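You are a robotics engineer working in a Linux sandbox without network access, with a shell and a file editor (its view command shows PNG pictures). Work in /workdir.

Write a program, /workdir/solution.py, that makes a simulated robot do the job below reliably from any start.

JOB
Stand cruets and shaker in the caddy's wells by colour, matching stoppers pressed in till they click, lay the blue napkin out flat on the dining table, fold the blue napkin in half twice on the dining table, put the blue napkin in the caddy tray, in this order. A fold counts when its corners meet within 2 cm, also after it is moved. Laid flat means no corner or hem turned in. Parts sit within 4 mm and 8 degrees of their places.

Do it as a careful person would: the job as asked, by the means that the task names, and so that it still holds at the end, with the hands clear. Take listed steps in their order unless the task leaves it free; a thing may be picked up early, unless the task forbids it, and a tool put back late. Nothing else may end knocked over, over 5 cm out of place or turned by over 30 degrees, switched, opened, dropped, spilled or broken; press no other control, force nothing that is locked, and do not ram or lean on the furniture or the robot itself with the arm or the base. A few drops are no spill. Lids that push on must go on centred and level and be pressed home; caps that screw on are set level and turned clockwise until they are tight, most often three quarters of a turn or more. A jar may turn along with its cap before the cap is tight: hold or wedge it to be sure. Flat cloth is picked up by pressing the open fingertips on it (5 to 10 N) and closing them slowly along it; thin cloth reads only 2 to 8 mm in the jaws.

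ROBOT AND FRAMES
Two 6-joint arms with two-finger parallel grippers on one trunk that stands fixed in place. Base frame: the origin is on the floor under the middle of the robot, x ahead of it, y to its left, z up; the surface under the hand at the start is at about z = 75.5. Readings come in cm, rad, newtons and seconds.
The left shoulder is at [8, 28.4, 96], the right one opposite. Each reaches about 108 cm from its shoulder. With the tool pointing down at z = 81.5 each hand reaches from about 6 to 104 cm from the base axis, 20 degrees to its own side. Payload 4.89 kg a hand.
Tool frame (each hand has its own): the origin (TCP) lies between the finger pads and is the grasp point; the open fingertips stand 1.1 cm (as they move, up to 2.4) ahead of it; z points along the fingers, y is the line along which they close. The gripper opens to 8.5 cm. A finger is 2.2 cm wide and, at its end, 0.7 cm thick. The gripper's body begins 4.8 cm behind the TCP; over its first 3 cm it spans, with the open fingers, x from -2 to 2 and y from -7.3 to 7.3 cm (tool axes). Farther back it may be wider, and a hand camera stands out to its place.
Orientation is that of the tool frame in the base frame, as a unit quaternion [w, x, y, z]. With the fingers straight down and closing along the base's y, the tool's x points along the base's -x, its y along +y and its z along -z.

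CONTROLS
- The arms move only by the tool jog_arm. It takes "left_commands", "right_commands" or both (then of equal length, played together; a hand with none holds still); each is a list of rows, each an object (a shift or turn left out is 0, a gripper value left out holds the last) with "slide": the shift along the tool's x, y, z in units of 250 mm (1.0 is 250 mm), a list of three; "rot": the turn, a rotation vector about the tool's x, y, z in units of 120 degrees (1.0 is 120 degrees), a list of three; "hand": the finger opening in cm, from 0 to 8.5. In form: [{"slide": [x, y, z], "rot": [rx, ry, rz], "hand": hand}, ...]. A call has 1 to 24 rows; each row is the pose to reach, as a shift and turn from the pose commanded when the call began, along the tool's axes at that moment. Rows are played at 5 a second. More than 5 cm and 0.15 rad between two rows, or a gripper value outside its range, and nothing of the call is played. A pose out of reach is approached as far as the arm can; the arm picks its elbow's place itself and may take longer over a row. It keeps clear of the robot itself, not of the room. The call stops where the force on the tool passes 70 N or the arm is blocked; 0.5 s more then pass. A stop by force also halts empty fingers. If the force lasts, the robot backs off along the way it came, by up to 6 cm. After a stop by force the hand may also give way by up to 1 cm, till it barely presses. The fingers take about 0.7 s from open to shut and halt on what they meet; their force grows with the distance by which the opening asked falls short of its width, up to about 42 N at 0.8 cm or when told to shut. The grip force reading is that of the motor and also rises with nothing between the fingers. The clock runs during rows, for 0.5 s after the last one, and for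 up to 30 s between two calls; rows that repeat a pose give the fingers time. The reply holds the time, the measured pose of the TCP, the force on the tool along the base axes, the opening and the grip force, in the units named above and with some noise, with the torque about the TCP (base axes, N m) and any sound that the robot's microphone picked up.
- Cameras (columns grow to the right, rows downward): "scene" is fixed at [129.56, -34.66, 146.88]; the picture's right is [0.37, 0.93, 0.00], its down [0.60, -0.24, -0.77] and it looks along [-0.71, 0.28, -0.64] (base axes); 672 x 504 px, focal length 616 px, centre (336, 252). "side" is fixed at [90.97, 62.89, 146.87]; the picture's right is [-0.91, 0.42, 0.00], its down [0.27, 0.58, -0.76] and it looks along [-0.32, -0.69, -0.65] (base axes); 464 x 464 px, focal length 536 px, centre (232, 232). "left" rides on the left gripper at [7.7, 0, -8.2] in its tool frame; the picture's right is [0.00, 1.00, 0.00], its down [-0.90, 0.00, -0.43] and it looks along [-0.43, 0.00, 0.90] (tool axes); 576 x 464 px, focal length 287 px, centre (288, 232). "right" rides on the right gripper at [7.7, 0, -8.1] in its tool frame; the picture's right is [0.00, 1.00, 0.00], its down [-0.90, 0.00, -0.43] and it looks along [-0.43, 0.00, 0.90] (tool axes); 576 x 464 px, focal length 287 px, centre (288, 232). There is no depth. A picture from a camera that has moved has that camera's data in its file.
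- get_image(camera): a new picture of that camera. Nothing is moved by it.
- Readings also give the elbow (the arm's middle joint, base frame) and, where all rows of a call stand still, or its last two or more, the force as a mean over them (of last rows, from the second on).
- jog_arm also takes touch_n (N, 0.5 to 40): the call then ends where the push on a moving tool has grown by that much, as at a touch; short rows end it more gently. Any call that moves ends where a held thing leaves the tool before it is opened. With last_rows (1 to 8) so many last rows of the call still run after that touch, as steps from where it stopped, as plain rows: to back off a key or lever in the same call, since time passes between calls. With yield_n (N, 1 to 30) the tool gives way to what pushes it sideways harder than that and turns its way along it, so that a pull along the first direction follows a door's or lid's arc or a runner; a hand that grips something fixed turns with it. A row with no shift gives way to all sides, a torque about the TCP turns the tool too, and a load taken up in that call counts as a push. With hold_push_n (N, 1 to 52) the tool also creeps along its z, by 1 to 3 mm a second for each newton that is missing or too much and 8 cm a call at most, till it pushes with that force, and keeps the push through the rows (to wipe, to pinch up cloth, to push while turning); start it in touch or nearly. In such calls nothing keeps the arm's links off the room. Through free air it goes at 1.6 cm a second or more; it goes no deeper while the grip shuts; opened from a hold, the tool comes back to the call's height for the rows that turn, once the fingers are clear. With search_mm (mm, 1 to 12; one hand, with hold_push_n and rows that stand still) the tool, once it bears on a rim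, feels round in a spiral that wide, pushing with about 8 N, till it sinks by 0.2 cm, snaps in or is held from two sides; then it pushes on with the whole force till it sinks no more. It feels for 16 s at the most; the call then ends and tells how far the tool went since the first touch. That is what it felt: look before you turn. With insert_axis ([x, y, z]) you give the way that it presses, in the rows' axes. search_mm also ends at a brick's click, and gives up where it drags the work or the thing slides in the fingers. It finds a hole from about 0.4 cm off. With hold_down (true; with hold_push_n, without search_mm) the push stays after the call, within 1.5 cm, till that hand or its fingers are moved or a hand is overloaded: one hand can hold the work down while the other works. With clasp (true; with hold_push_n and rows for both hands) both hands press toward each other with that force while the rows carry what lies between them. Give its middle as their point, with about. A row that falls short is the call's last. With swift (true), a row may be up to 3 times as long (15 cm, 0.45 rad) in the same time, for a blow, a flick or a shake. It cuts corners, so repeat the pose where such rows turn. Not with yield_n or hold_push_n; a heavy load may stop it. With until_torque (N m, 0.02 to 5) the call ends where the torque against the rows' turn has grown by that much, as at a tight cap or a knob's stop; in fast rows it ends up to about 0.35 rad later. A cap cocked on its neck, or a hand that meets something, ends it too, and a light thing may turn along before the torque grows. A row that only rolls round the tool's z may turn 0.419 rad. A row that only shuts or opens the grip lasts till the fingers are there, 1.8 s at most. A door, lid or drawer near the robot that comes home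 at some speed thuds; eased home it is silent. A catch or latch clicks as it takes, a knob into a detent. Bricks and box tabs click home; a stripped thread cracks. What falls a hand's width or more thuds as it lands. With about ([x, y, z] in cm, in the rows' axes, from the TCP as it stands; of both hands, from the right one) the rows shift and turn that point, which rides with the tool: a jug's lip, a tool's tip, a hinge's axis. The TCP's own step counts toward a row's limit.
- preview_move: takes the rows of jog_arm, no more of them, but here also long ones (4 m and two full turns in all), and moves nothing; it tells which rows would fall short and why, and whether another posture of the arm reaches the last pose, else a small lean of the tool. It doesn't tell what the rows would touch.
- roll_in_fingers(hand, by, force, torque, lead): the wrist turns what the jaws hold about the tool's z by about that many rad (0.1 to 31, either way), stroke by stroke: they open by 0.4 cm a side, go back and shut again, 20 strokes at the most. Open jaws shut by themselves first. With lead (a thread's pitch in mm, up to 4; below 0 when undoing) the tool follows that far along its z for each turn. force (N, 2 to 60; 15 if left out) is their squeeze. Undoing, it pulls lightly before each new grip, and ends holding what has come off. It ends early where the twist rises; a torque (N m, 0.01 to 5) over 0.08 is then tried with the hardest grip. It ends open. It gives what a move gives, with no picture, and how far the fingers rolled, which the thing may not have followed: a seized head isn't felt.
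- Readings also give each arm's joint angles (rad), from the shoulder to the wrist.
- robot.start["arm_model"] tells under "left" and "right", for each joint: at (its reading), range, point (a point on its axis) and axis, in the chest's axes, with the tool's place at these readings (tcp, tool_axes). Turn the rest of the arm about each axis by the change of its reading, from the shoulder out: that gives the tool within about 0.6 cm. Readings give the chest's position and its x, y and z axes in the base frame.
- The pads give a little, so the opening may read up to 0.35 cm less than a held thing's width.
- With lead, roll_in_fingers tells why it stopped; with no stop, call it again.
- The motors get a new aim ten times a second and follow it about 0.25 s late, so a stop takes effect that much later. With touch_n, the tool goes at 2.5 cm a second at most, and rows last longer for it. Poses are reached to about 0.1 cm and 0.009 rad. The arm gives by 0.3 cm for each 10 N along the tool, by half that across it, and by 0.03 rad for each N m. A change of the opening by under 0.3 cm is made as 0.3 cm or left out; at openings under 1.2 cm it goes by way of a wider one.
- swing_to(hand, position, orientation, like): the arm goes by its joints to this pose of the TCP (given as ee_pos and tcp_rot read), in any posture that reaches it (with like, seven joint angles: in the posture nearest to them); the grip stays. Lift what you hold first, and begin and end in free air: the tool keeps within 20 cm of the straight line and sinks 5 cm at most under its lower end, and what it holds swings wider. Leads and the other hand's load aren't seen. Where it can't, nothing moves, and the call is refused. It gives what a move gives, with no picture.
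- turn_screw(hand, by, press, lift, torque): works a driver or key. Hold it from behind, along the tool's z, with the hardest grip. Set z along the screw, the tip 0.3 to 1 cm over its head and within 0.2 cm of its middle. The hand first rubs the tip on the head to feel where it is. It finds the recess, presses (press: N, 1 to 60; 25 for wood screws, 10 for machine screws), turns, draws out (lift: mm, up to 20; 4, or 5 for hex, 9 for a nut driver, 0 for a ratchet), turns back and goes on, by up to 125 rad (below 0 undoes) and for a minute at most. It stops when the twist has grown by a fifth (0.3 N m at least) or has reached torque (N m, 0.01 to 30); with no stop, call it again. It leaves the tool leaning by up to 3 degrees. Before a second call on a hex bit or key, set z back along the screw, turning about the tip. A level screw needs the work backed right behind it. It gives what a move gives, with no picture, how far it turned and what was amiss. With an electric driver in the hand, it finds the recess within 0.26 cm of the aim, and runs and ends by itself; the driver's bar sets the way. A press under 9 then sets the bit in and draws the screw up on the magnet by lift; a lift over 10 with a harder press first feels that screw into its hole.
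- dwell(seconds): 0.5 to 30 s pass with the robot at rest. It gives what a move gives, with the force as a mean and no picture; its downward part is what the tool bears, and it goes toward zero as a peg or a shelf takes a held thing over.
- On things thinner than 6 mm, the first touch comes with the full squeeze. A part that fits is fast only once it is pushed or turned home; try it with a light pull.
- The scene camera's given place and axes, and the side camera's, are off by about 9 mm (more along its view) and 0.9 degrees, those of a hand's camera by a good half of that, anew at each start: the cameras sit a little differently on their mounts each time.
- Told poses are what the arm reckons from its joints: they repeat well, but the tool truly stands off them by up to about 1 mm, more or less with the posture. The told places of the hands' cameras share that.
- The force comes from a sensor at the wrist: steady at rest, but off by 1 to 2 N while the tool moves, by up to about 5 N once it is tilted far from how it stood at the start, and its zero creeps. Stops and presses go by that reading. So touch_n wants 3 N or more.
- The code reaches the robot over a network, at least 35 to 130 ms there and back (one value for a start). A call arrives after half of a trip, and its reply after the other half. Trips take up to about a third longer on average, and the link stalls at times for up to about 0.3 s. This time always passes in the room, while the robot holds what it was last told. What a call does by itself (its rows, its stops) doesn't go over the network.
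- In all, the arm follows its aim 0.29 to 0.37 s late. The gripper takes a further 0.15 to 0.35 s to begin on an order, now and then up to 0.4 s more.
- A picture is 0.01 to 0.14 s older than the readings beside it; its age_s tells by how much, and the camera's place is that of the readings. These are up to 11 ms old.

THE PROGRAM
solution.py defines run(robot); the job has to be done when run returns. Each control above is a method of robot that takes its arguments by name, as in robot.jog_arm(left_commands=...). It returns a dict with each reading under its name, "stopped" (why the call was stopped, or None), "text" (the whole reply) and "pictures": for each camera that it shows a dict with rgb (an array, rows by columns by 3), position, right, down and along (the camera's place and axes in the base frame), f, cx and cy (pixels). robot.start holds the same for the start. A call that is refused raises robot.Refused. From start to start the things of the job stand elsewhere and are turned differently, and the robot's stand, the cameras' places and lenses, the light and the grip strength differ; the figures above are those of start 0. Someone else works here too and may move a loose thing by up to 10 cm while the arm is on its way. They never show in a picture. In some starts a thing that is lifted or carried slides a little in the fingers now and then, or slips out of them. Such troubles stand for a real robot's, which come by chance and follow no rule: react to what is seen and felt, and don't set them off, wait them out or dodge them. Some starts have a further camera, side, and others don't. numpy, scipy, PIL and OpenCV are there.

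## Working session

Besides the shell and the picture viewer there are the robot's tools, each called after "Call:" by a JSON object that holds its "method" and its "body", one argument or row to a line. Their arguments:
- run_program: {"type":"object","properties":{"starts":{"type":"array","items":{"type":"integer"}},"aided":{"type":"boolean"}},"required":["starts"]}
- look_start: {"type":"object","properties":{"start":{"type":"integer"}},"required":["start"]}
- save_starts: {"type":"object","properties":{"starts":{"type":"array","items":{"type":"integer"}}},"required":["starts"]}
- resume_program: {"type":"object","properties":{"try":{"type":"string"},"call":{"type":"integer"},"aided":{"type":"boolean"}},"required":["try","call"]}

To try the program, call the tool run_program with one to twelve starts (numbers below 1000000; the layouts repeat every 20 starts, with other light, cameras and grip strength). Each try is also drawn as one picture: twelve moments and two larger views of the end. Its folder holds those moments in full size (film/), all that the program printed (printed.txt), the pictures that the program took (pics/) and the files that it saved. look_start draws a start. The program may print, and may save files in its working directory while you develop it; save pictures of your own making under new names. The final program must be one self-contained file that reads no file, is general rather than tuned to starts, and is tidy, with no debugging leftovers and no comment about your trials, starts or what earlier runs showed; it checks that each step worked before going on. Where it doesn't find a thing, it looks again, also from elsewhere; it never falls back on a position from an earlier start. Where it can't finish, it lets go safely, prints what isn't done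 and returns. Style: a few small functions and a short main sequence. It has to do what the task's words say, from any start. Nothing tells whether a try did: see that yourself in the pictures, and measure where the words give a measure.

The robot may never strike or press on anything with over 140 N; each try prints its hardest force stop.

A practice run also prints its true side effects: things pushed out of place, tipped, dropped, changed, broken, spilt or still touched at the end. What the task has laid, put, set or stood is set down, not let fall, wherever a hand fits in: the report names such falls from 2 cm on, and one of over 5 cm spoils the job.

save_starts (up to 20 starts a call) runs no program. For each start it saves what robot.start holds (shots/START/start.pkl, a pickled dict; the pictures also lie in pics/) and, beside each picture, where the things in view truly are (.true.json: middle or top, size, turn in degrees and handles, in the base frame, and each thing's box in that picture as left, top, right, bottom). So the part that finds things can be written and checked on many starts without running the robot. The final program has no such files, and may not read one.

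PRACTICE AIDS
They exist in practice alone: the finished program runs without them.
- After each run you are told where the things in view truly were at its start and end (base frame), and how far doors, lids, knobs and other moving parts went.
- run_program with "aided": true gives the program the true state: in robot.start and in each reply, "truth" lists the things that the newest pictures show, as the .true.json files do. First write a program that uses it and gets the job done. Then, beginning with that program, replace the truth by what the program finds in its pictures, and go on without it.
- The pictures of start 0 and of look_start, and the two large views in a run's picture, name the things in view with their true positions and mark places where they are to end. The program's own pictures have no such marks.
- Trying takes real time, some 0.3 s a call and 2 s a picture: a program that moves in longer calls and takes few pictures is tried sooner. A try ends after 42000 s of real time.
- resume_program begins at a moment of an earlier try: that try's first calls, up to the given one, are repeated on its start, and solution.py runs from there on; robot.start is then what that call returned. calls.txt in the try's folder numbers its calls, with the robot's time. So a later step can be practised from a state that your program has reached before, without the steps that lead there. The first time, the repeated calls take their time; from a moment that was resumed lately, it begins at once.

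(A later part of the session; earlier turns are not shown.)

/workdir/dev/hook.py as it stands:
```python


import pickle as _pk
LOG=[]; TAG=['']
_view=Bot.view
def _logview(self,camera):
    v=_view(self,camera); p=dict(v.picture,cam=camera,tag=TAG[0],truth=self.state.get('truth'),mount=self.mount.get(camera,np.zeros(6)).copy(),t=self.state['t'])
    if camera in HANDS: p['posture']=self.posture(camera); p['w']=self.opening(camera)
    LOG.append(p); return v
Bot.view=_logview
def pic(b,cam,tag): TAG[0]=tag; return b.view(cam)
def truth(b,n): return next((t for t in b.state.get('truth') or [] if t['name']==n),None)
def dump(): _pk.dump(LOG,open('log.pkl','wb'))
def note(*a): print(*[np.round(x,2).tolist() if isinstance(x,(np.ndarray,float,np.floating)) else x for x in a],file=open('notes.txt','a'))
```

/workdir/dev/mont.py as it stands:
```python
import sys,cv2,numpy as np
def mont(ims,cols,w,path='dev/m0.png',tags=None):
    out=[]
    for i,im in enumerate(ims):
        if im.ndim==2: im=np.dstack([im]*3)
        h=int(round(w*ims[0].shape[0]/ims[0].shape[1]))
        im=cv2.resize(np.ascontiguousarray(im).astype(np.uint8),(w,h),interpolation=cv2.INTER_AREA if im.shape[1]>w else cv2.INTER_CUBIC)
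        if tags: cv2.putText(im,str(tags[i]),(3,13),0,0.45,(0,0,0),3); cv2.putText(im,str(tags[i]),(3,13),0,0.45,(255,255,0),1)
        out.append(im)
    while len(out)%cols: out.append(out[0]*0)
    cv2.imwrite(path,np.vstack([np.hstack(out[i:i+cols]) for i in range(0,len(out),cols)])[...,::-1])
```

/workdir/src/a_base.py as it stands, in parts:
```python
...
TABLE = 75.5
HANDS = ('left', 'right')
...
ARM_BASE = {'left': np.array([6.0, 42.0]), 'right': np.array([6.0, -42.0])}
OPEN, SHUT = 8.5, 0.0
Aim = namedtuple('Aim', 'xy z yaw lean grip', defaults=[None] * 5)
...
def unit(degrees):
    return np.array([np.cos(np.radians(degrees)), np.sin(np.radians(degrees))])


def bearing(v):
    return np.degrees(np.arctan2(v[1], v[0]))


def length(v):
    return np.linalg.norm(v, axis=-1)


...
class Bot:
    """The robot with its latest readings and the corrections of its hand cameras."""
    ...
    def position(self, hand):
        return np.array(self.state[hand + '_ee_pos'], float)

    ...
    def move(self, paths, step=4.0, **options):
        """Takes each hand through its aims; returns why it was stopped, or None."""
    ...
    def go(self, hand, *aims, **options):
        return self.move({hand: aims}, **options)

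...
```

Call:
{"method": "run_program", "body": {
  "starts": [3,5,7,10,9,13,14,15],
  "aided": true
}}

```text
start 3: the program ran to its end; ended at 364 s after 172 calls; force stops 0; side effects: none; picture: runs/019_start3/film.png
truly, at the start (base frame, cm): table caddy middle [65.7, -36.7, 77.0], turned -91.0 degrees; soy cruet middle [63.9, 22.6, 80.0], turned -102.0 degrees; vinegar cruet middle [73.2, 29.8, 80.0], turned -102.0 degrees; chili cruet middle [71.3, 21.0, 80.0], turned -102.0 degrees; sesame shaker middle [65.8, 31.4, 79.2], turned -102.0 degrees; black stopper middle [58.7, 34.0, 77.0], turned -102.0 degrees; white stopper middle [56.4, 23.2, 77.0], turned -102.0 degrees; red stopper middle [57.6, 28.6, 77.0], turned -102.0 degrees; blue napkin middle [66.5, -2.9, 77.4], its own corners [[57.6, -9.1, 75.7], [60.0, -0.1, 75.6], [64.3, 11.3, 77.3], [77.2, -8.7, 75.6]], 33% lying open; dining table top [85.0, -5.0, 75.5], turned 90.0 degrees; caddy tray top [62.6, -36.6, 76.1], turned -91.0 degrees; yellow drying tray middle [64.4, 27.1, 76.0], turned -102.0 degrees
truly, at the end (base frame, cm): table caddy middle [65.8, -35.4, 77.0], turned -94.0 degrees; soy cruet middle [76.6, -28.2, 80.1], turned -105.0 degrees; vinegar cruet middle [76.2, -33.4, 80.1], turned -103.0 degrees; chili cruet middle [75.8, -38.7, 80.1], turned -102.0 degrees; sesame shaker middle [75.4, -43.8, 79.3], turned -103.0 degrees; black stopper middle [76.6, -28.2, 84.3], turned -106.0 degrees; white stopper middle [76.2, -33.4, 84.3], turned -106.0 degrees; red stopper middle [75.8, -38.7, 84.3], turned -104.0 degrees; blue napkin middle [66.5, -2.9, 77.4], its own corners [[57.6, -9.4, 75.7], [60.0, -0.1, 75.6], [64.3, 11.3, 77.3], [77.2, -8.7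, 75.6]], 33% lying open; dining table top [85.0, -5.0, 75.5], turned 90.0 degrees; caddy tray top [62.7, -35.1, 76.1], turned -94.0 degrees; yellow drying tray middle [64.4, 27.1, 76.0], turned -102.0 degrees
SLID left chili cruet [-0.06 -0.01 -0.28] 0 3.72
search sesame shaker [ 75.23 -44.43  81.27]
search vinegar cruet [ 76.19 -33.43  81.2 ]
whi 86.76 15 snap; red 86.77 35 snap; bla 86.71 15 snap;

start 5: the program ran to its end; ended at 281 s after 161 calls; force stops 0; side effects: none; picture: runs/019_start5/film.png
truly, at the start (base frame, cm): table caddy middle [64.9, -42.2, 77.0], turned -93.0 degrees; soy cruet middle [63.0, 17.6, 80.0], turned -96.0 degrees; vinegar cruet middle [71.4, 25.8, 80.0], turned -96.0 degrees; chili cruet middle [70.5, 16.9, 80.0], turned -96.0 degrees; sesame shaker middle [63.9, 26.6, 79.2], turned -96.0 degrees; black stopper middle [56.5, 28.3, 77.0], turned -96.0 degrees; white stopper middle [55.4, 17.4, 77.0], turned -96.0 degrees; red stopper middle [56.0, 22.9, 77.0], turned -96.0 degrees; blue napkin middle [66.5, -7.9, 77.4], its own corners [[57.6, -14.1, 75.7], [60.0, -5.1, 75.6], [64.3, 6.3, 77.3], [77.2, -13.7, 75.6]], 33% lying open; dining table top [85.0, -10.0, 75.5], turned 90.0 degrees; caddy tray top [61.8, -42.1, 76.1], turned -93.0 degrees; yellow drying tray middle [62.9, 22.2, 76.0], turned -96.0 degrees
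truly, at the end (base frame, cm): table caddy middle [64.9, -42.2, 77.0], turned -93.0 degrees; soy cruet middle [75.5, -34.8, 80.1], turned -99.0 degrees; vinegar cruet middle [75.2, -40.1, 80.1], turned -99.0 degrees; chili cruet middle [75.0, -45.3, 80.1], turned -99.0 degrees; sesame shaker middle [74.7, -50.5, 79.3], turned -99.0 degrees; black stopper middle [75.5, -34.8, 84.3], turned -98.0 degrees; white stopper middle [55.4, 17.4, 77.0], turned -96.0 degrees; red stopper middle [56.0, 22.9, 77.0], turned -96.0 degrees; blue napkin middle [66.5, -7.9, 77.4], its own corners [[57.6, -14.1, 75.7], [60.0, -5.1, 75.6], [64.3, 6.3, 77.3], [77.2, -13.7, 75.6]], 33% lying open; dining table top [85.0, -10.0, 75.5], turned 90.0 degrees; caddy tray top [61.8, -42.1, 76.1], turned -93.0 degrees; yellow drying tray middle [62.9, 22.2, 76.0], turned -96.0 degrees
MISS right white stopper
MISS right white stopper
MISS right white stopper
MISS right white stopper
MISS right white stopper
DESC red stopper [56.44 23.   88.19]
DESC red stopper [56.21 22.92 88.05]
DESC red stopper [55.91 22.91 87.75]
DESC red stopper [55.97 22.87 87.43]
DESC red stopper [55.99 22.88 87.13]
bla 86.81 25 snap;

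start 7: the program ran to its end; ended at 316 s after 172 calls; force stops 0; side effects: none; picture: runs/019_start7/film.png
truly, at the start (base frame, cm): table caddy middle [69.8, -31.9, 77.0], turned -91.0 degrees; soy cruet middle [71.5, 26.7, 80.0], turned -86.0 degrees; vinegar cruet middle [78.4, 36.2, 80.0], turned -86.0 degrees; chili cruet middle [79.0, 27.2, 80.0], turned -86.0 degrees; sesame shaker middle [70.9, 35.7, 79.2], turned -86.0 degrees; black stopper middle [63.3, 36.2, 77.0], turned -86.0 degrees; white stopper middle [64.1, 25.2, 77.0], turned -86.0 degrees; red stopper middle [63.7, 30.7, 77.0], turned -86.0 degrees; blue napkin middle [71.5, 2.1, 77.4], its own corners [[62.6, -4.1, 75.7], [65.0, 4.9, 75.6], [69.3, 16.3, 77.3], [82.2, -3.7, 75.6]], 33% lying open; dining table top [90.0, 0.0, 75.5], turned 90.0 degrees; caddy tray top [66.7, -31.9, 76.1], turned -91.0 degrees; yellow drying tray middle [70.7, 31.2, 76.0], turned -86.0 degrees
truly, at the end (base frame, cm): table caddy middle [69.8, -31.9, 77.0], turned -91.0 degrees; soy cruet middle [80.2, -24.3, 80.1], turned -88.0 degrees; vinegar cruet middle [80.1, -29.4, 80.1], turned -87.0 degrees; chili cruet middle [80.0, -34.6, 80.1], turned -87.0 degrees; sesame shaker middle [79.8, -39.9, 79.3], turned -87.0 degrees; black stopper middle [80.2, -24.3, 84.4], turned -89.0 degrees; white stopper middle [80.1, -29.4, 84.3], turned -88.0 degrees; red stopper middle [80.0, -34.6, 84.3], turned -79.0 degrees; blue napkin middle [71.5, 2.1, 77.4], its own corners [[62.6, -4.1, 75.7], [65.0, 4.9, 75.6], [69.3, 16.3, 77.3], [82.2, -3.7, 75.6]], 33% lying open; dining table top [90.0, 0.0, 75.5], turned 90.0 degrees; caddy tray top [66.7, -31.9, 76.1], turned -91.0 degrees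; yellow drying tray middle [70.7, 31.2, 76.0], turned -86.0 degrees
whi 86.79 25 snap; red 86.75 15 snap; bla 86.67 50 ;

start 10: the program ran to its end; ended at 170 s after 94 calls; force stops 0; side effects: none; picture: runs/019_start10/film.png
truly, at the start (base frame, cm): table caddy middle [65.6, -37.1, 77.0], turned -93.0 degrees; soy cruet middle [62.7, 21.8, 80.0], turned -93.0 degrees; vinegar cruet middle [70.7, 30.4, 80.0], turned -93.0 degrees; chili cruet middle [70.2, 21.4, 80.0], turned -93.0 degrees; sesame shaker middle [63.2, 30.8, 79.2], turned -93.0 degrees; black stopper middle [55.8, 32.2, 77.0], turned -93.0 degrees; white stopper middle [55.2, 21.3, 77.0], turned -93.0 degrees; red stopper middle [55.5, 26.7, 77.0], turned -93.0 degrees; blue napkin middle [66.5, -2.9, 77.4], its own corners [[57.6, -9.1, 75.7], [60.0, -0.1, 75.6], [64.3, 11.3, 77.3], [77.2, -8.7, 75.6]], 33% lying open; dining table top [85.0, -5.0, 75.5], turned 90.0 degrees; caddy tray top [62.5, -37.0, 76.1], turned -93.0 degrees; yellow drying tray middle [62.5, 26.3, 76.0], turned -93.0 degrees
truly, at the end (base frame, cm): table caddy middle [65.6, -37.2, 77.0], turned -93.0 degrees; soy cruet middle [76.2, -29.9, 80.1], turned -101.0 degrees; vinegar cruet middle [51.1, -15.0, 77.9], turned -145.0 degrees; chili cruet middle [57.4, -11.3, 77.9], turned -9.0 degrees; sesame shaker middle [55.9, -22.3, 77.4], turned -53.0 degrees; black stopper middle [57.2, -17.4, 77.0], turned -36.0 degrees; white stopper middle [53.0, -11.4, 77.0], turned 139.0 degrees; red stopper middle [55.1, -8.4, 77.0], turned -49.0 degrees; blue napkin middle [66.8, -22.7, 77.0], its own corners [[56.1, -19.5, 76.6], [69.3, -18.2, 76.7], [70.3, -17.3, 79.7], [77.3, -26.7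, 75.7]], 21% lying open; dining table top [85.0, -5.0, 75.5], turned 90.0 degrees; caddy tray top [62.5, -37.1, 76.1], turned -93.0 degrees; yellow drying tray middle [60.9, -9.0, 76.0], turned -86.0 degrees
SLID left soy cruet [-0.12  0.08 -2.68] 7 3.8
MOVED left chili cruet [70.2 21.4] ([69.3, -12.8, 80.0], 0) 44.7
LYING chili cruet ([55.9, -17.1, 80.3], 12)
MOVED left sesame shaker [63.2 30.8] ([61.1, -4.4, 79.2], 0) 72.1
LYING sesame shaker ([55.0, -21.9, 77.6], 106)
MOVED left vinegar cruet [70.7 30.4] ([68.6, -3.8, 80.0], 0) 99.9
LYING vinegar cruet ([51.6, -14.7, 77.9], 90)
LYING white stopper ([53.0, -11.4, 77.0], 180)
LYING red stopper ([55.1, -8.4, 77.0], 63)
MOVED left black stopper [55.8 32.2] ([53.5, -4.0, 77.0], 0) 140.3
LYING black stopper ([57.2, -17.4, 77.0], 63)

start 9: the program ran to its end; ended at 271 s after 182 calls; force stops 0; side effects: none; picture: runs/019_start9/film.png
truly, at the start (base frame, cm): table caddy middle [64.9, -46.1, 77.0], turned -90.0 degrees; soy cruet middle [65.6, 12.5, 80.0], turned -87.0 degrees; vinegar cruet middle [72.7, 21.9, 80.0], turned -87.0 degrees; chili cruet middle [73.1, 12.9, 80.0], turned -87.0 degrees; sesame shaker middle [65.2, 21.5, 79.2], turned -87.0 degrees; black stopper middle [57.6, 22.1, 77.0], turned -87.0 degrees; white stopper middle [58.2, 11.1, 77.0], turned -87.0 degrees; red stopper middle [57.9, 16.6, 77.0], turned -87.0 degrees; blue napkin middle [66.5, -12.9, 77.4], its own corners [[57.6, -19.1, 75.7], [60.0, -10.1, 75.6], [64.3, 1.3, 77.3], [77.2, -18.7, 75.6]], 33% lying open; dining table top [85.0, -15.0, 75.5], turned 90.0 degrees; caddy tray top [61.8, -46.1, 76.1], turned -90.0 degrees; yellow drying tray middle [64.9, 17.0, 76.0], turned -87.0 degrees
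truly, at the end (base frame, cm): table caddy middle [64.9, -46.1, 77.0], turned -90.0 degrees; soy cruet middle [75.1, -38.4, 80.1], turned -87.0 degrees; vinegar cruet middle [75.1, -43.6, 80.1], turned -87.0 degrees; chili cruet middle [75.1, -48.7, 80.1], turned -87.0 degrees; sesame shaker middle [75.0, -53.9, 79.3], turned -87.0 degrees; black stopper middle [55.9, 17.3, 77.0], turned -86.0 degrees; white stopper middle [58.2, 11.1, 77.0], turned -87.0 degrees; red stopper middle [57.9, 16.6, 77.0], turned -86.0 degrees; blue napkin middle [66.5, -12.9, 77.4], its own corners [[57.6, -19.1, 75.7], [60.0, -10.1, 75.6], [64.3, 1.3, 77.3], [77.2, -18.7, 75.6]], 33% lying open; dining table top [85.0, -15.0, 75.5], turned 90.0 degrees; caddy tray top [61.8, -46.1, 76.1], turned -90.0 degrees; yellow drying tray middle [64.9, 17.0, 76.0], turned -87.0 degrees
MISS right white stopper
MISS right white stopper
MISS right white stopper
MISS right white stopper
MISS right white stopper
MISS right red stopper
MISS right red stopper
MISS right red stopper
MISS right red stopper
MISS right red stopper
SLID left black stopper [-0.03 -0.2  -0.16] 8 2.24
MISS right black stopper
MISS right black stopper
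MISS right black stopper
MISS right black stopper
MISS right black stopper

start 13: the program ran to its end; ended at 270 s after 170 calls; force stops 0; side effects: none; picture: runs/019_start13/film.png
truly, at the start (base frame, cm): table caddy middle [64.7, -46.7, 77.0], turned -91.0 degrees; soy cruet middle [65.7, 12.1, 80.0], turned -94.0 degrees; vinegar cruet middle [73.7, 20.6, 80.0], turned -94.0 degrees; chili cruet middle [73.2, 11.6, 80.0], turned -94.0 degrees; sesame shaker middle [66.2, 21.0, 79.2], turned -94.0 degrees; black stopper middle [58.8, 22.5, 77.0], turned -94.0 degrees; white stopper middle [58.1, 11.5, 77.0], turned -94.0 degrees; red stopper middle [58.5, 17.0, 77.0], turned -94.0 degrees; blue napkin middle [66.5, -12.8, 77.4], its own corners [[57.6, -19.1, 75.7], [60.0, -10.1, 75.6], [64.3, 1.4, 77.3], [77.2, -18.6, 75.6]], 33% lying open; dining table top [85.0, -15.0, 75.5], turned 90.0 degrees; caddy tray top [61.6, -46.6, 76.1], turned -91.0 degrees; yellow drying tray middle [65.5, 16.6, 76.0], turned -94.0 degrees
truly, at the end (base frame, cm): table caddy middle [64.7, -46.7, 77.0], turned -91.0 degrees; soy cruet middle [75.1, -39.1, 80.1], turned -95.0 degrees; vinegar cruet middle [75.0, -44.3, 80.1], turned -95.0 degrees; chili cruet middle [74.9, -49.4, 80.1], turned -95.0 degrees; sesame shaker middle [74.7, -54.7, 79.3], turned -95.0 degrees; black stopper middle [59.2, 25.2, 77.0], turned 96.0 degrees; white stopper middle [58.1, 11.5, 77.0], turned -94.0 degrees; red stopper middle [58.5, 17.0, 77.0], turned -94.0 degrees; blue napkin middle [66.5, -12.8, 77.4], its own corners [[57.7, -19.1, 75.7], [60.0, -10.1, 75.6], [64.3, 1.4, 77.3], [77.2, -18.6, 75.6]], 33% lying open; dining table top [85.0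, -15.0, 75.5], turned 90.0 degrees; caddy tray top [61.6, -46.6, 76.1], turned -91.0 degrees; yellow drying tray middle [65.5, 16.6, 76.0], turned -94.0 degrees
MISS right white stopper
MISS right white stopper
MISS right white stopper
MISS right white stopper
MISS right white stopper
MISS right red stopper
MISS right red stopper
MISS right red stopper
MISS right red stopper
MISS right red stopper
LYING black stopper ([59.2, 25.2, 77.0], 180)

start 14: the program ran to its end; ended at 314 s after 175 calls; force stops 0; side effects: none; picture: runs/019_start14/film.png
truly, at the start (base frame, cm): table caddy middle [66.0, -36.0, 77.0], turned -90.0 degrees; soy cruet middle [64.7, 21.7, 80.0], turned -102.0 degrees; vinegar cruet middle [73.9, 28.9, 80.0], turned -102.0 degrees; chili cruet middle [72.0, 20.1, 80.0], turned -102.0 degrees; sesame shaker middle [66.6, 30.5, 79.2], turned -102.0 degrees; black stopper middle [59.4, 33.1, 77.0], turned -102.0 degrees; white stopper middle [57.1, 22.4, 77.0], turned -102.0 degrees; red stopper middle [58.3, 27.7, 77.0], turned -102.0 degrees; blue napkin middle [66.5, -2.9, 77.4], its own corners [[57.6, -9.1, 75.7], [60.0, -0.1, 75.6], [64.3, 11.3, 77.3], [77.2, -8.7, 75.6]], 33% lying open; dining table top [85.0, -5.0, 75.5], turned 90.0 degrees; caddy tray top [62.9, -36.0, 76.1], turned -90.0 degrees; yellow drying tray middle [65.1, 26.2, 76.0], turned -102.0 degrees
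truly, at the end (base frame, cm): table caddy middle [66.0, -36.0, 77.0], turned -90.0 degrees; soy cruet middle [76.3, -28.2, 80.1], turned -102.0 degrees; vinegar cruet middle [76.3, -33.3, 80.1], turned -102.0 degrees; chili cruet middle [76.2, -38.6, 80.1], turned -102.0 degrees; sesame shaker middle [76.2, -43.9, 79.3], turned -97.0 degrees; black stopper middle [76.3, -28.2, 84.3], turned -102.0 degrees; white stopper middle [76.3, -33.3, 84.3], turned -102.0 degrees; red stopper middle [76.2, -38.6, 84.3], turned -102.0 degrees; blue napkin middle [66.5, -2.9, 77.4], its own corners [[57.6, -9.1, 75.7], [60.0, -0.1, 75.6], [64.3, 11.3, 77.3], [77.2, -8.7, 75.6]], 33% lying open; dining table top [85.0, -5.0, 75.5], turned 90.0 degrees; caddy tray top [62.9, -36.0, 76.1], turned -90.0 degrees; yellow drying tray middle [65.1, 26.2, 76.0], turned -102.0 degrees
MOVED left sesame shaker [66.6 30.5] ([65.8, 28.3, 79.2], 0) 88.0
MOVED left sesame shaker [65.8 28.3] ([63.9, 23.2, 79.2], 0) 89.2
whi 86.87 25 snap; red 86.82 25 snap; bla 86.84 25 snap;

start 15: the program ran to its end; ended at 251 s after 159 calls; force stops 0; side effects: none; picture: runs/019_start15/film.png
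truly, at the start (base frame, cm): table caddy middle [65.0, -47.3, 77.0], turned -85.0 degrees; soy cruet middle [65.5, 12.3, 80.0], turned -93.0 degrees; vinegar cruet middle [73.3, 21.0, 80.0], turned -93.0 degrees; chili cruet middle [72.9, 12.0, 80.0], turned -93.0 degrees; sesame shaker middle [65.9, 21.3, 79.2], turned -93.0 degrees; black stopper middle [58.4, 22.6, 77.0], turned -93.0 degrees; white stopper middle [57.9, 11.7, 77.0], turned -93.0 degrees; red stopper middle [58.2, 17.2, 77.0], turned -93.0 degrees; blue napkin middle [66.5, -12.8, 77.4], its own corners [[57.6, -19.1, 75.7], [60.0, -10.1, 75.6], [64.3, 1.4, 77.3], [77.2, -18.6, 75.6]], 33% lying open; dining table top [85.0, -15.0, 75.5], turned 90.0 degrees; caddy tray top [61.9, -47.6, 76.1], turned -85.0 degrees; yellow drying tray middle [65.2, 16.8, 76.0], turned -93.0 degrees
truly, at the end (base frame, cm): table caddy middle [65.0, -47.3, 77.0], turned -85.0 degrees; soy cruet middle [74.5, -38.6, 80.1], turned -87.0 degrees; vinegar cruet middle [74.9, -43.7, 80.1], turned -87.0 degrees; chili cruet middle [75.4, -49.0, 80.1], turned -88.0 degrees; sesame shaker middle [75.9, -54.1, 79.3], turned -88.0 degrees; black stopper middle [59.3, 25.0, 77.0], turned 67.0 degrees; white stopper middle [57.9, 11.7, 77.0], turned -93.0 degrees; red stopper middle [58.2, 17.2, 77.0], turned -93.0 degrees; blue napkin middle [66.5, -12.8, 77.4], its own corners [[57.6, -19.3, 75.7], [60.0, -10.1, 75.6], [64.3, 1.4, 77.3], [77.2, -18.6, 75.6]], 33% lying open; dining table top [85.0, -15.0, 75.5], turned 90.0 degrees; caddy tray top [61.9, -47.6, 76.1], turned -85.0 degrees; yellow drying tray middle [65.2, 16.8, 76.0], turned -93.0 degrees
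MISS right white stopper
MISS right white stopper
MISS right white stopper
MISS right white stopper
MISS right white stopper
MISS right red stopper
MISS right red stopper
MISS right red stopper
MISS right red stopper
MISS right red stopper
LYING black stopper ([59.3, 25.0, 77.0], 180)
```

```bash
cat /workdir/runs/019_start3/notes.txt
```

```text
soy cruet left [([58.0, 14.0], np.float64(78.6)), ([56.0, -18.0], np.float64(77.5))]
soy cruet right [([70.0, -22.0], np.float64(77.5)), ([76.0, -29.0], np.float64(80.5))]
chili cruet left [([58.0, 10.0], np.float64(78.6)), ([56.0, -18.0], np.float64(77.5))]
chili cruet right [([66.0, -23.0], np.float64(77.5)), ([76.0, -39.0], np.float64(80.5))]
sesame shaker left [([57.0, 15.0], np.float64(78.6)), ([56.0, -18.0], np.float64(77.5))]
sesame shaker right [([72.0, -43.0], np.float64(80.5)), ([76.0, -45.0], np.float64(80.5))]
vinegar cruet left [([57.0, 8.0], np.float64(78.6)), ([56.0, -18.0], np.float64(77.5))]
vinegar cruet right [([74.0, -34.0], np.float64(80.5)), ([76.0, -34.0], np.float64(80.5))]
white stopper left [([56.0, 15.0], np.float64(78.6)), ([56.0, -18.0], np.float64(77.5))]
white stopper right [([72.0, -22.0], np.float64(77.5)), ([76.0, -33.0], np.float64(86.1))]
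red stopper left [([57.0, 15.0], np.float64(78.6)), ([56.0, -18.0], np.float64(77.5))]
red stopper right [([72.0, -37.0], np.float64(80.5)), ([76.0, -40.0], np.float64(86.1))]
black stopper left [([57.0, 14.0], np.float64(78.6)), ([56.0, -18.0], np.float64(77.5))]
black stopper right [([74.0, -22.0], np.float64(77.5)), ([76.0, -29.0], np.float64(86.1))]
```

```bash
cd /workdir; cat > dev/e25.py <<'E'
def run(robot):
    b=Bot(robot)
    try: job(b)
    finally: dump()
def look(xy,H,yaw,ang=10): return Aim(np.asarray(xy[:2])+unit(yaw)*(7.7-H*np.tan(np.radians(ang))),TABLE+H-8.2,yaw,(0,0),OPEN)
def job(b):
    rng=np.random.default_rng(int(b.position('left').sum()*100))
    cd=truth(b,'table caddy'); tb=np.array(truth(b,'dining table')['top'][:2]); tr=np.array(truth(b,'yellow drying tray')['centre'][:2]); cc=np.array(cd['centre'][:2])
    Th={t['name']:t for t in b.state['truth'] if any(k in t['name'] for k in('cruet','shaker','stopper'))}
    park={'left':Aim((55,55),100,0,(0,0),OPEN),'right':Aim((55,-55),100,0,(0,0),OPEN)}
    for yaw,H in ((0,32),(100,24),(-100,28)):
        b.move({'left':[look(tr,H,yaw),Aim()],'right':[look(cc+[10,0],H,yaw),Aim()]}); pic(b,'left','cal'); pic(b,'right','cal')
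    b.move({h:[park[h]] for h in HANDS}); last='left'
    for n in ['soy cruet','chili cruet','sesame shaker','vinegar cruet','white stopper','red stopper','black stopper']:
        t=Th[n]; c=np.array(t['centre'][:2]); g,wo=(3.35,4) if 'stop' in n else (5,6)
        h='right' if length(c-ARM_BASE['right'])<88 and rng.random()<.6 else 'left'
        if h!=last: b.go(last,park[last])
        last=h
        b.go(h,Aim(c,90,0,(0,0),wo)); pic(b,h,'over'); t=truth(b,n)
        if not t or t['tilt']>5: continue
        b.go(h,Aim(t['centre'][:2]),Aim(z=76+g)); b.go(h,Aim(grip=0))
        to=cc+rng.uniform([-9,-6],[8,6]) if h=='right' else [tb+rng.uniform([-31,-14],[-8,18]),tr+rng.uniform(-6,6,2)][int(rng.random()<.3)]
        lean=unit(rng.uniform(0,360))*rng.uniform(15,35)
        if length(to-ARM_BASE[h])>80: lean=unit(bearing(ARM_BASE[h]-to))*30
        b.go(h,Aim(z=91),Aim(to),Aim(z=85 if 'stop' in n else 86.5,lean=lean)); b.go(h,Aim(grip=wo)); b.go(h,Aim(z=93,lean=(0,0)))
    b.go(last,park[last])
    seen={}
    for l,r in ((tr,cc),(tr+[12,5],tb+[-20,-8]),(tb+[-20,8],cc+[12,-5])):
        b.move({'left':[look(l,38,0),Aim()],'right':[look(r,38,0),Aim()]})
        for h in HANDS:
            pic(b,h,'wide'); seen.update({t['name']:t for t in b.state['truth']})
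    b.move({h:[park[h]] for h in HANDS})
    for n in sorted([n for n in Th if n in seen],key=lambda n:-seen[n]['centre'][1]):
        c=np.array(seen[n]['centre'][:2]); h='left' if c[1]>tb[1] else 'right'
        if seen[n]['centre'][2]<70: continue
        if h!=last: b.go(last,park[last])
        last=h
        b.go(h,look(c,26,0),Aim()); pic(b,h,'near '+n)
        b.go(h,Aim(c,88,rng.uniform(-90,90),grip=6),Aim()); pic(b,h,'over '+n); b.go(h,Aim(z=92))
E
cat src/a_base.py dev/hook.py dev/e25.py > solution.py
```

```text
(no output)
```

Call:
{"method": "run_program", "body": {
  "starts": [6,9,11,12,16,17,19],
  "aided": true
}}

```text
start 6: the program ran to its end; ended at 173 s after 110 calls; force stops 0; side effects: none; picture: runs/020_start6/film.png
truly, at the start (base frame, cm): table caddy middle [65.4, -36.8, 77.0], turned -88.0 degrees; soy cruet middle [66.0, 21.6, 80.0], turned -77.0 degrees; vinegar cruet middle [71.4, 32.0, 80.0], turned -77.0 degrees; chili cruet middle [73.4, 23.2, 80.0], turned -77.0 degrees; sesame shaker middle [64.1, 30.3, 79.2], turned -77.0 degrees; black stopper middle [56.5, 29.7, 77.0], turned -77.0 degrees; white stopper middle [58.9, 18.9, 77.0], turned -77.0 degrees; red stopper middle [57.7, 24.3, 77.0], turned -77.0 degrees; blue napkin middle [66.5, -2.9, 77.4], its own corners [[57.6, -9.1, 75.7], [60.0, -0.1, 75.6], [64.3, 11.3, 77.3], [77.2, -8.7, 75.6]], 33% lying open; dining table top [85.0, -5.0, 75.5], turned 90.0 degrees; caddy tray top [62.3, -36.9, 76.1], turned -88.0 degrees; yellow drying tray middle [64.6, 25.8, 76.0], turned -77.0 degrees
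truly, at the end (base frame, cm): table caddy middle [65.4, -36.8, 77.0], turned -88.0 degrees; soy cruet middle [63.6, 17.7, 77.9], turned -49.0 degrees; vinegar cruet middle [61.2, 28.9, 77.9], turned -146.0 degrees; chili cruet middle [62.3, -3.2, 77.4], turned -76.0 degrees; sesame shaker middle [78.1, -12.3, 78.7], turned -81.0 degrees; black stopper middle [68.9, -43.8, 77.2], turned -23.0 degrees; white stopper middle [67.3, -33.7, 77.1], turned -78.0 degrees; red stopper middle [64.7, -44.4, 77.1], turned 82.0 degrees; blue napkin middle [67.5, -3.1, 77.0], its own corners [[58.2, -11.3, 75.9], [61.1, 0.2, 75.6], [64.0, 11.3, 76.7], [78.8, -8.3, 75.7]], 35% lying open; dining table top [85.0, -5.0, 75.5], turned 90.0 degrees; caddy tray top [62.3, -36.9, 76.1], turned -88.0 degrees; yellow drying tray middle [64.6, 25.8, 76.0], turned -77.0 degrees

start 9: the program ran to its end; ended at 186 s after 108 calls; force stops 0; side effects: tc chili on the floor; picture: runs/020_start9/film.png
truly, at the start (base frame, cm): table caddy middle [64.9, -46.1, 77.0], turned -90.0 degrees; soy cruet middle [65.6, 12.5, 80.0], turned -87.0 degrees; vinegar cruet middle [72.7, 21.9, 80.0], turned -87.0 degrees; chili cruet middle [73.1, 12.9, 80.0], turned -87.0 degrees; sesame shaker middle [65.2, 21.5, 79.2], turned -87.0 degrees; black stopper middle [57.6, 22.1, 77.0], turned -87.0 degrees; white stopper middle [58.2, 11.1, 77.0], turned -87.0 degrees; red stopper middle [57.9, 16.6, 77.0], turned -87.0 degrees; blue napkin middle [66.5, -12.9, 77.4], its own corners [[57.6, -19.1, 75.7], [60.0, -10.1, 75.6], [64.3, 1.3, 77.3], [77.2, -18.7, 75.6]], 33% lying open; dining table top [85.0, -15.0, 75.5], turned 90.0 degrees; caddy tray top [61.8, -46.1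, 76.1], turned -90.0 degrees; yellow drying tray middle [64.9, 17.0, 76.0], turned -87.0 degrees
truly, at the end (base frame, cm): table caddy middle [64.8, -46.1, 77.0], turned -90.0 degrees; soy cruet middle [62.9, -8.3, 77.4], turned -107.0 degrees; vinegar cruet middle [71.1, 24.3, 77.9], turned -64.0 degrees; chili cruet middle [101.2, -84.0, 1.9], turned 76.0 degrees; sesame shaker middle [62.2, -52.5, 78.0], turned -71.0 degrees; black stopper middle [60.4, -48.2, 77.1], turned -100.0 degrees; white stopper middle [56.8, -46.6, 77.1], turned -162.0 degrees; red stopper middle [67.2, -44.7, 77.1], turned 82.0 degrees; blue napkin middle [66.7, -12.9, 77.3], its own corners [[57.6, -19.1, 75.7], [60.2, -10.0, 75.6], [63.9, 1.2, 76.5], [78.2, -18.4, 75.7]], 33% lying open; dining table top [85.0, -15.0, 75.5], turned 90.0 degrees; caddy tray top [61.7, -46.1, 76.1], turned -90.0 degrees

start 11: the program ran to its end; ended at 173 s after 109 calls; force stops 0; side effects: none; picture: runs/020_start11/film.png
truly, at the start (base frame, cm): table caddy middle [63.2, -31.8, 77.0], turned -89.0 degrees; soy cruet middle [64.4, 27.5, 80.0], turned -89.0 degrees; vinegar cruet middle [71.8, 36.6, 80.0], turned -89.0 degrees; chili cruet middle [71.9, 27.6, 80.0], turned -89.0 degrees; sesame shaker middle [64.3, 36.5, 79.2], turned -89.0 degrees; black stopper middle [56.8, 37.4, 77.0], turned -89.0 degrees; white stopper middle [56.9, 26.4, 77.0], turned -89.0 degrees; red stopper middle [56.8, 31.9, 77.0], turned -89.0 degrees; blue napkin middle [66.5, 2.1, 77.4], its own corners [[57.6, -4.1, 75.7], [60.0, 4.9, 75.6], [64.3, 16.3, 77.3], [77.2, -3.7, 75.6]], 33% lying open; dining table top [85.0, 0.0, 75.5], turned 90.0 degrees; caddy tray top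 [60.1, -31.8, 76.1], turned -89.0 degrees; yellow drying tray middle [63.8, 32.0, 76.0], turned -89.0 degrees
truly, at the end (base frame, cm): table caddy middle [63.2, -31.8, 77.0], turned -89.0 degrees; soy cruet middle [54.3, 15.2, 77.4], turned -92.0 degrees; vinegar cruet middle [63.0, 12.1, 77.4], turned 6.0 degrees; chili cruet middle [73.3, -12.6, 77.4], turned -91.0 degrees; sesame shaker middle [67.0, 39.1, 77.9], turned -31.0 degrees; black stopper middle [58.0, -4.2, 76.7], turned -107.0 degrees; white stopper middle [62.6, -38.6, 77.1], turned -86.0 degrees; red stopper middle [57.8, 1.8, 76.5], turned -88.0 degrees; blue napkin middle [66.4, 2.1, 77.0], its own corners [[57.3, -3.7, 75.5], [60.0, 4.9, 75.6], [63.7, 16.0, 76.1], [78.5, -3.1, 75.7]], 35% lying open; dining table top [85.0, 0.0, 75.5], turned 90.0 degrees; caddy tray top [60.1, -31.8, 76.1], turned -89.0 degrees; yellow drying tray middle [63.9, 32.0, 76.0], turned -89.0 degrees

start 12: the program ran to its end; ended at 171 s after 107 calls; force stops 0; side effects: none; picture: runs/020_start12/film.png
truly, at the start (base frame, cm): table caddy middle [70.0, -27.4, 77.0], turned -95.0 degrees; soy cruet middle [68.0, 32.0, 80.0], turned -116.0 degrees; vinegar cruet middle [78.7, 36.8, 80.0], turned -116.0 degrees; chili cruet middle [74.8, 28.7, 80.0], turned -116.0 degrees; sesame shaker middle [71.9, 40.1, 79.2], turned -116.0 degrees; black stopper middle [65.6, 44.3, 77.0], turned -116.0 degrees; white stopper middle [60.8, 34.4, 77.0], turned -116.0 degrees; red stopper middle [63.2, 39.3, 77.0], turned -116.0 degrees; blue napkin middle [71.5, 7.1, 77.4], its own corners [[62.6, 0.9, 75.7], [65.0, 9.9, 75.6], [69.3, 21.3, 77.3], [82.2, 1.3, 75.6]], 33% lying open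; dining table top [90.0, 5.0, 75.5], turned 90.0 degrees; caddy tray top [66.9, -27.2, 76.1], turned -95.0 degrees; yellow drying tray middle [69.5, 36.3, 76.0], turned -116.0 degrees
truly, at the end (base frame, cm): table caddy middle [70.0, -27.4, 77.0], turned -95.0 degrees; soy cruet middle [65.5, 11.2, 77.4], turned 176.0 degrees; vinegar cruet middle [65.5, -6.4, 79.5], turned -117.0 degrees; chili cruet middle [70.8, 35.3, 80.0], turned -132.0 degrees; sesame shaker middle [71.9, 40.7, 79.2], turned -119.0 degrees; black stopper middle [68.4, 11.6, 76.6], turned -175.0 degrees; white stopper middle [62.0, -5.0, 76.5], turned 174.0 degrees; red stopper middle [71.9, 19.7, 76.5], turned 127.0 degrees; blue napkin middle [71.5, 7.1, 77.4], its own corners [[62.6, 0.9, 75.7], [64.9, 10.0, 75.5], [69.5, 21.8, 75.6], [82.3, 1.4, 75.6]], 33% lying open; dining table top [90.0, 5.0, 75.5], turned 90.0 degrees; caddy tray top [66.9, -27.2, 76.1], turned -95.0 degrees; yellow drying tray middle [69.5, 36.2, 76.0], turned -116.0 degrees

start 16: the program ran to its end; ended at 157 s after 101 calls; force stops 0; side effects: none; picture: runs/020_start16/film.png
truly, at the start (base frame, cm): table caddy middle [64.8, -42.5, 77.0], turned -85.0 degrees; soy cruet middle [65.3, 16.8, 80.0], turned -80.0 degrees; vinegar cruet middle [71.0, 27.0, 80.0], turned -80.0 degrees; chili cruet middle [72.7, 18.1, 80.0], turned -80.0 degrees; sesame shaker middle [63.7, 25.6, 79.2], turned -80.0 degrees; black stopper middle [56.1, 25.2, 77.0], turned -80.0 degrees; white stopper middle [58.1, 14.4, 77.0], turned -80.0 degrees; red stopper middle [57.1, 19.8, 77.0], turned -80.0 degrees; blue napkin middle [66.5, -7.8, 77.4], its own corners [[57.6, -14.1, 75.7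], [60.0, -5.1, 75.6], [64.3, 6.4, 77.3], [77.2, -13.6, 75.6]], 33% lying open; dining table top [85.0, -10.0, 75.5], turned 90.0 degrees; caddy tray top [61.7, -42.7, 76.1], turned -85.0 degrees; yellow drying tray middle [64.0, 21.1, 76.0], turned -80.0 degrees
truly, at the end (base frame, cm): table caddy middle [64.8, -42.5, 77.0], turned -85.0 degrees; soy cruet middle [56.8, -37.6, 80.1], turned -79.0 degrees; vinegar cruet middle [70.1, -20.3, 77.4], turned -135.0 degrees; chili cruet middle [57.5, 17.4, 80.0], turned -94.0 degrees; sesame shaker middle [69.3, 4.2, 78.8], turned -62.0 degrees; black stopper middle [56.2, 25.4, 77.0], turned -75.0 degrees; white stopper middle [58.3, 13.3, 77.0], turned -79.0 degrees; red stopper middle [55.9, 23.1, 77.0], turned 120.0 degrees; blue napkin middle [66.4, -8.1, 77.1], its own corners [[57.3, -13.5, 75.6], [59.9, -5.2, 75.6], [64.4, 6.5, 75.6], [77.5, -13.6, 75.7]], 33% lying open; dining table top [85.0, -10.0, 75.5], turned 90.0 degrees; caddy tray top [61.7, -42.7, 76.1], turned -85.0 degrees; yellow drying tray middle [64.0, 21.1, 76.0], turned -80.0 degrees

start 17: the program ran to its end; ended at 164 s after 104 calls; force stops 0; side effects: none; picture: runs/020_start17/film.png
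truly, at the start (base frame, cm): table caddy middle [66.7, -36.8, 77.0], turned -91.0 degrees; soy cruet middle [65.8, 22.6, 80.0], turned -92.0 degrees; vinegar cruet middle [73.6, 31.4, 80.0], turned -92.0 degrees; chili cruet middle [73.3, 22.4, 80.0], turned -92.0 degrees; sesame shaker middle [66.1, 31.6, 79.2], turned -92.0 degrees; black stopper middle [58.6, 32.8, 77.0], turned -92.0 degrees; white stopper middle [58.3, 21.8, 77.0], turned -92.0 degrees; red stopper middle [58.4, 27.3, 77.0], turned -92.0 degrees; blue napkin middle [66.5, -2.9, 77.4], its own corners [[57.6, -9.1, 75.7], [60.0, -0.1, 75.6], [64.3, 11.3, 77.3], [77.2, -8.7, 75.6]], 33% lying open; dining table top [85.0, -5.0, 75.5], turned 90.0 degrees; caddy tray top [63.6, -36.8, 76.1], turned -91.0 degrees; yellow drying tray middle [65.4, 27.1, 76.0], turned -92.0 degrees
truly, at the end (base frame, cm): table caddy middle [66.7, -36.8, 77.0], turned -91.0 degrees; soy cruet middle [66.5, 22.9, 80.0], turned -93.0 degrees; vinegar cruet middle [72.3, -7.7, 77.4], turned -76.0 degrees; chili cruet middle [68.6, -12.1, 77.4], turned -87.0 degrees; sesame shaker middle [103.7, 88.9, 48.9], turned 8.0 degrees; black stopper middle [70.8, 28.0, 77.1], turned -72.0 degrees; white stopper middle [63.0, -15.9, 76.5], turned -105.0 degrees; red stopper middle [68.2, -37.7, 77.1], turned -90.0 degrees; blue napkin middle [66.5, -3.0, 77.1], its own corners [[57.5, -9.4, 75.6], [59.8, -0.3, 75.7], [63.8, 11.2, 76.4], [78.7, -8.2, 75.7]], 35% lying open; dining table top [85.0, -5.0, 75.5], turned 90.0 degrees; caddy tray top [63.6, -36.8, 76.1], turned -91.0 degrees; yellow drying tray middle [65.4, 27.1, 76.0], turned -92.0 degrees

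start 19: the program ran to its end; ended at 172 s after 104 calls; force stops 0; side effects: none; picture: runs/020_start19/film.png
truly, at the start (base frame, cm): table caddy middle [63.4, -37.4, 77.0], turned -95.0 degrees; soy cruet middle [65.3, 23.0, 80.0], turned -84.0 degrees; vinegar cruet middle [71.9, 32.7, 80.0], turned -84.0 degrees; chili cruet middle [72.8, 23.8, 80.0], turned -84.0 degrees; sesame shaker middle [64.5, 32.0, 79.2], turned -84.0 degrees; black stopper middle [56.9, 32.3, 77.0], turned -84.0 degrees; white stopper middle [58.0, 21.3, 77.0], turned -84.0 degrees; red stopper middle [57.4, 26.8, 77.0], turned -84.0 degrees; blue napkin middle [66.5, -2.9, 77.4], its own corners [[57.6, -9.1, 75.7], [60.0, -0.1, 75.6], [64.3, 11.3, 77.3], [77.2, -8.7, 75.6]], 33% lying open; dining table top [85.0, -5.0, 75.5], turned 90.0 degrees; caddy tray top [60.4, -37.1, 76.1], turned -95.0 degrees; yellow drying tray middle [64.4, 27.5, 76.0], turned -84.0 degrees
truly, at the end (base frame, cm): table caddy middle [63.4, -37.4, 77.0], turned -95.0 degrees; soy cruet middle [60.5, -14.6, 77.4], turned 83.0 degrees; vinegar cruet middle [70.6, 0.0, 79.6], turned -70.0 degrees; chili cruet middle [63.3, 34.7, 77.9], turned -165.0 degrees; sesame shaker middle [76.1, -8.8, 77.4], turned -102.0 degrees; black stopper middle [54.6, 35.0, 77.0], turned 66.0 degrees; white stopper middle [60.3, -35.2, 77.1], turned -55.0 degrees; red stopper middle [57.5, 27.1, 77.0], turned -83.0 degrees; blue napkin middle [67.1, -2.8, 77.0], its own corners [[58.1, -10.6, 75.7], [60.2, 0.0, 75.6], [64.1, 11.3, 76.9], [79.1, -8.1, 75.6]], 35% lying open; dining table top [85.0, -5.0, 75.5], turned 90.0 degrees; caddy tray top [60.4, -37.1, 76.1], turned -95.0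 degrees; yellow drying tray middle [64.4, 27.5, 76.0], turned -84.0 degrees
```

```bash
cd /workdir; python3 - <<'E'
import sys,pickle; sys.path.insert(0,'dev')
from mont import *
ims=[];tags=[]
for s in (6,9,11,12,16,17,19):
    L=pickle.load(open(f'runs/020_start{s}/log.pkl','rb'))
    W=[p for p in L if p['tag']=='wide']
    for p in (W[0],W[3],W[1]): ims.append(p['rgb'][:330]); tags.append(s)
mont(ims,3,576,tags=tags)
E
```

```text
(no output)
```

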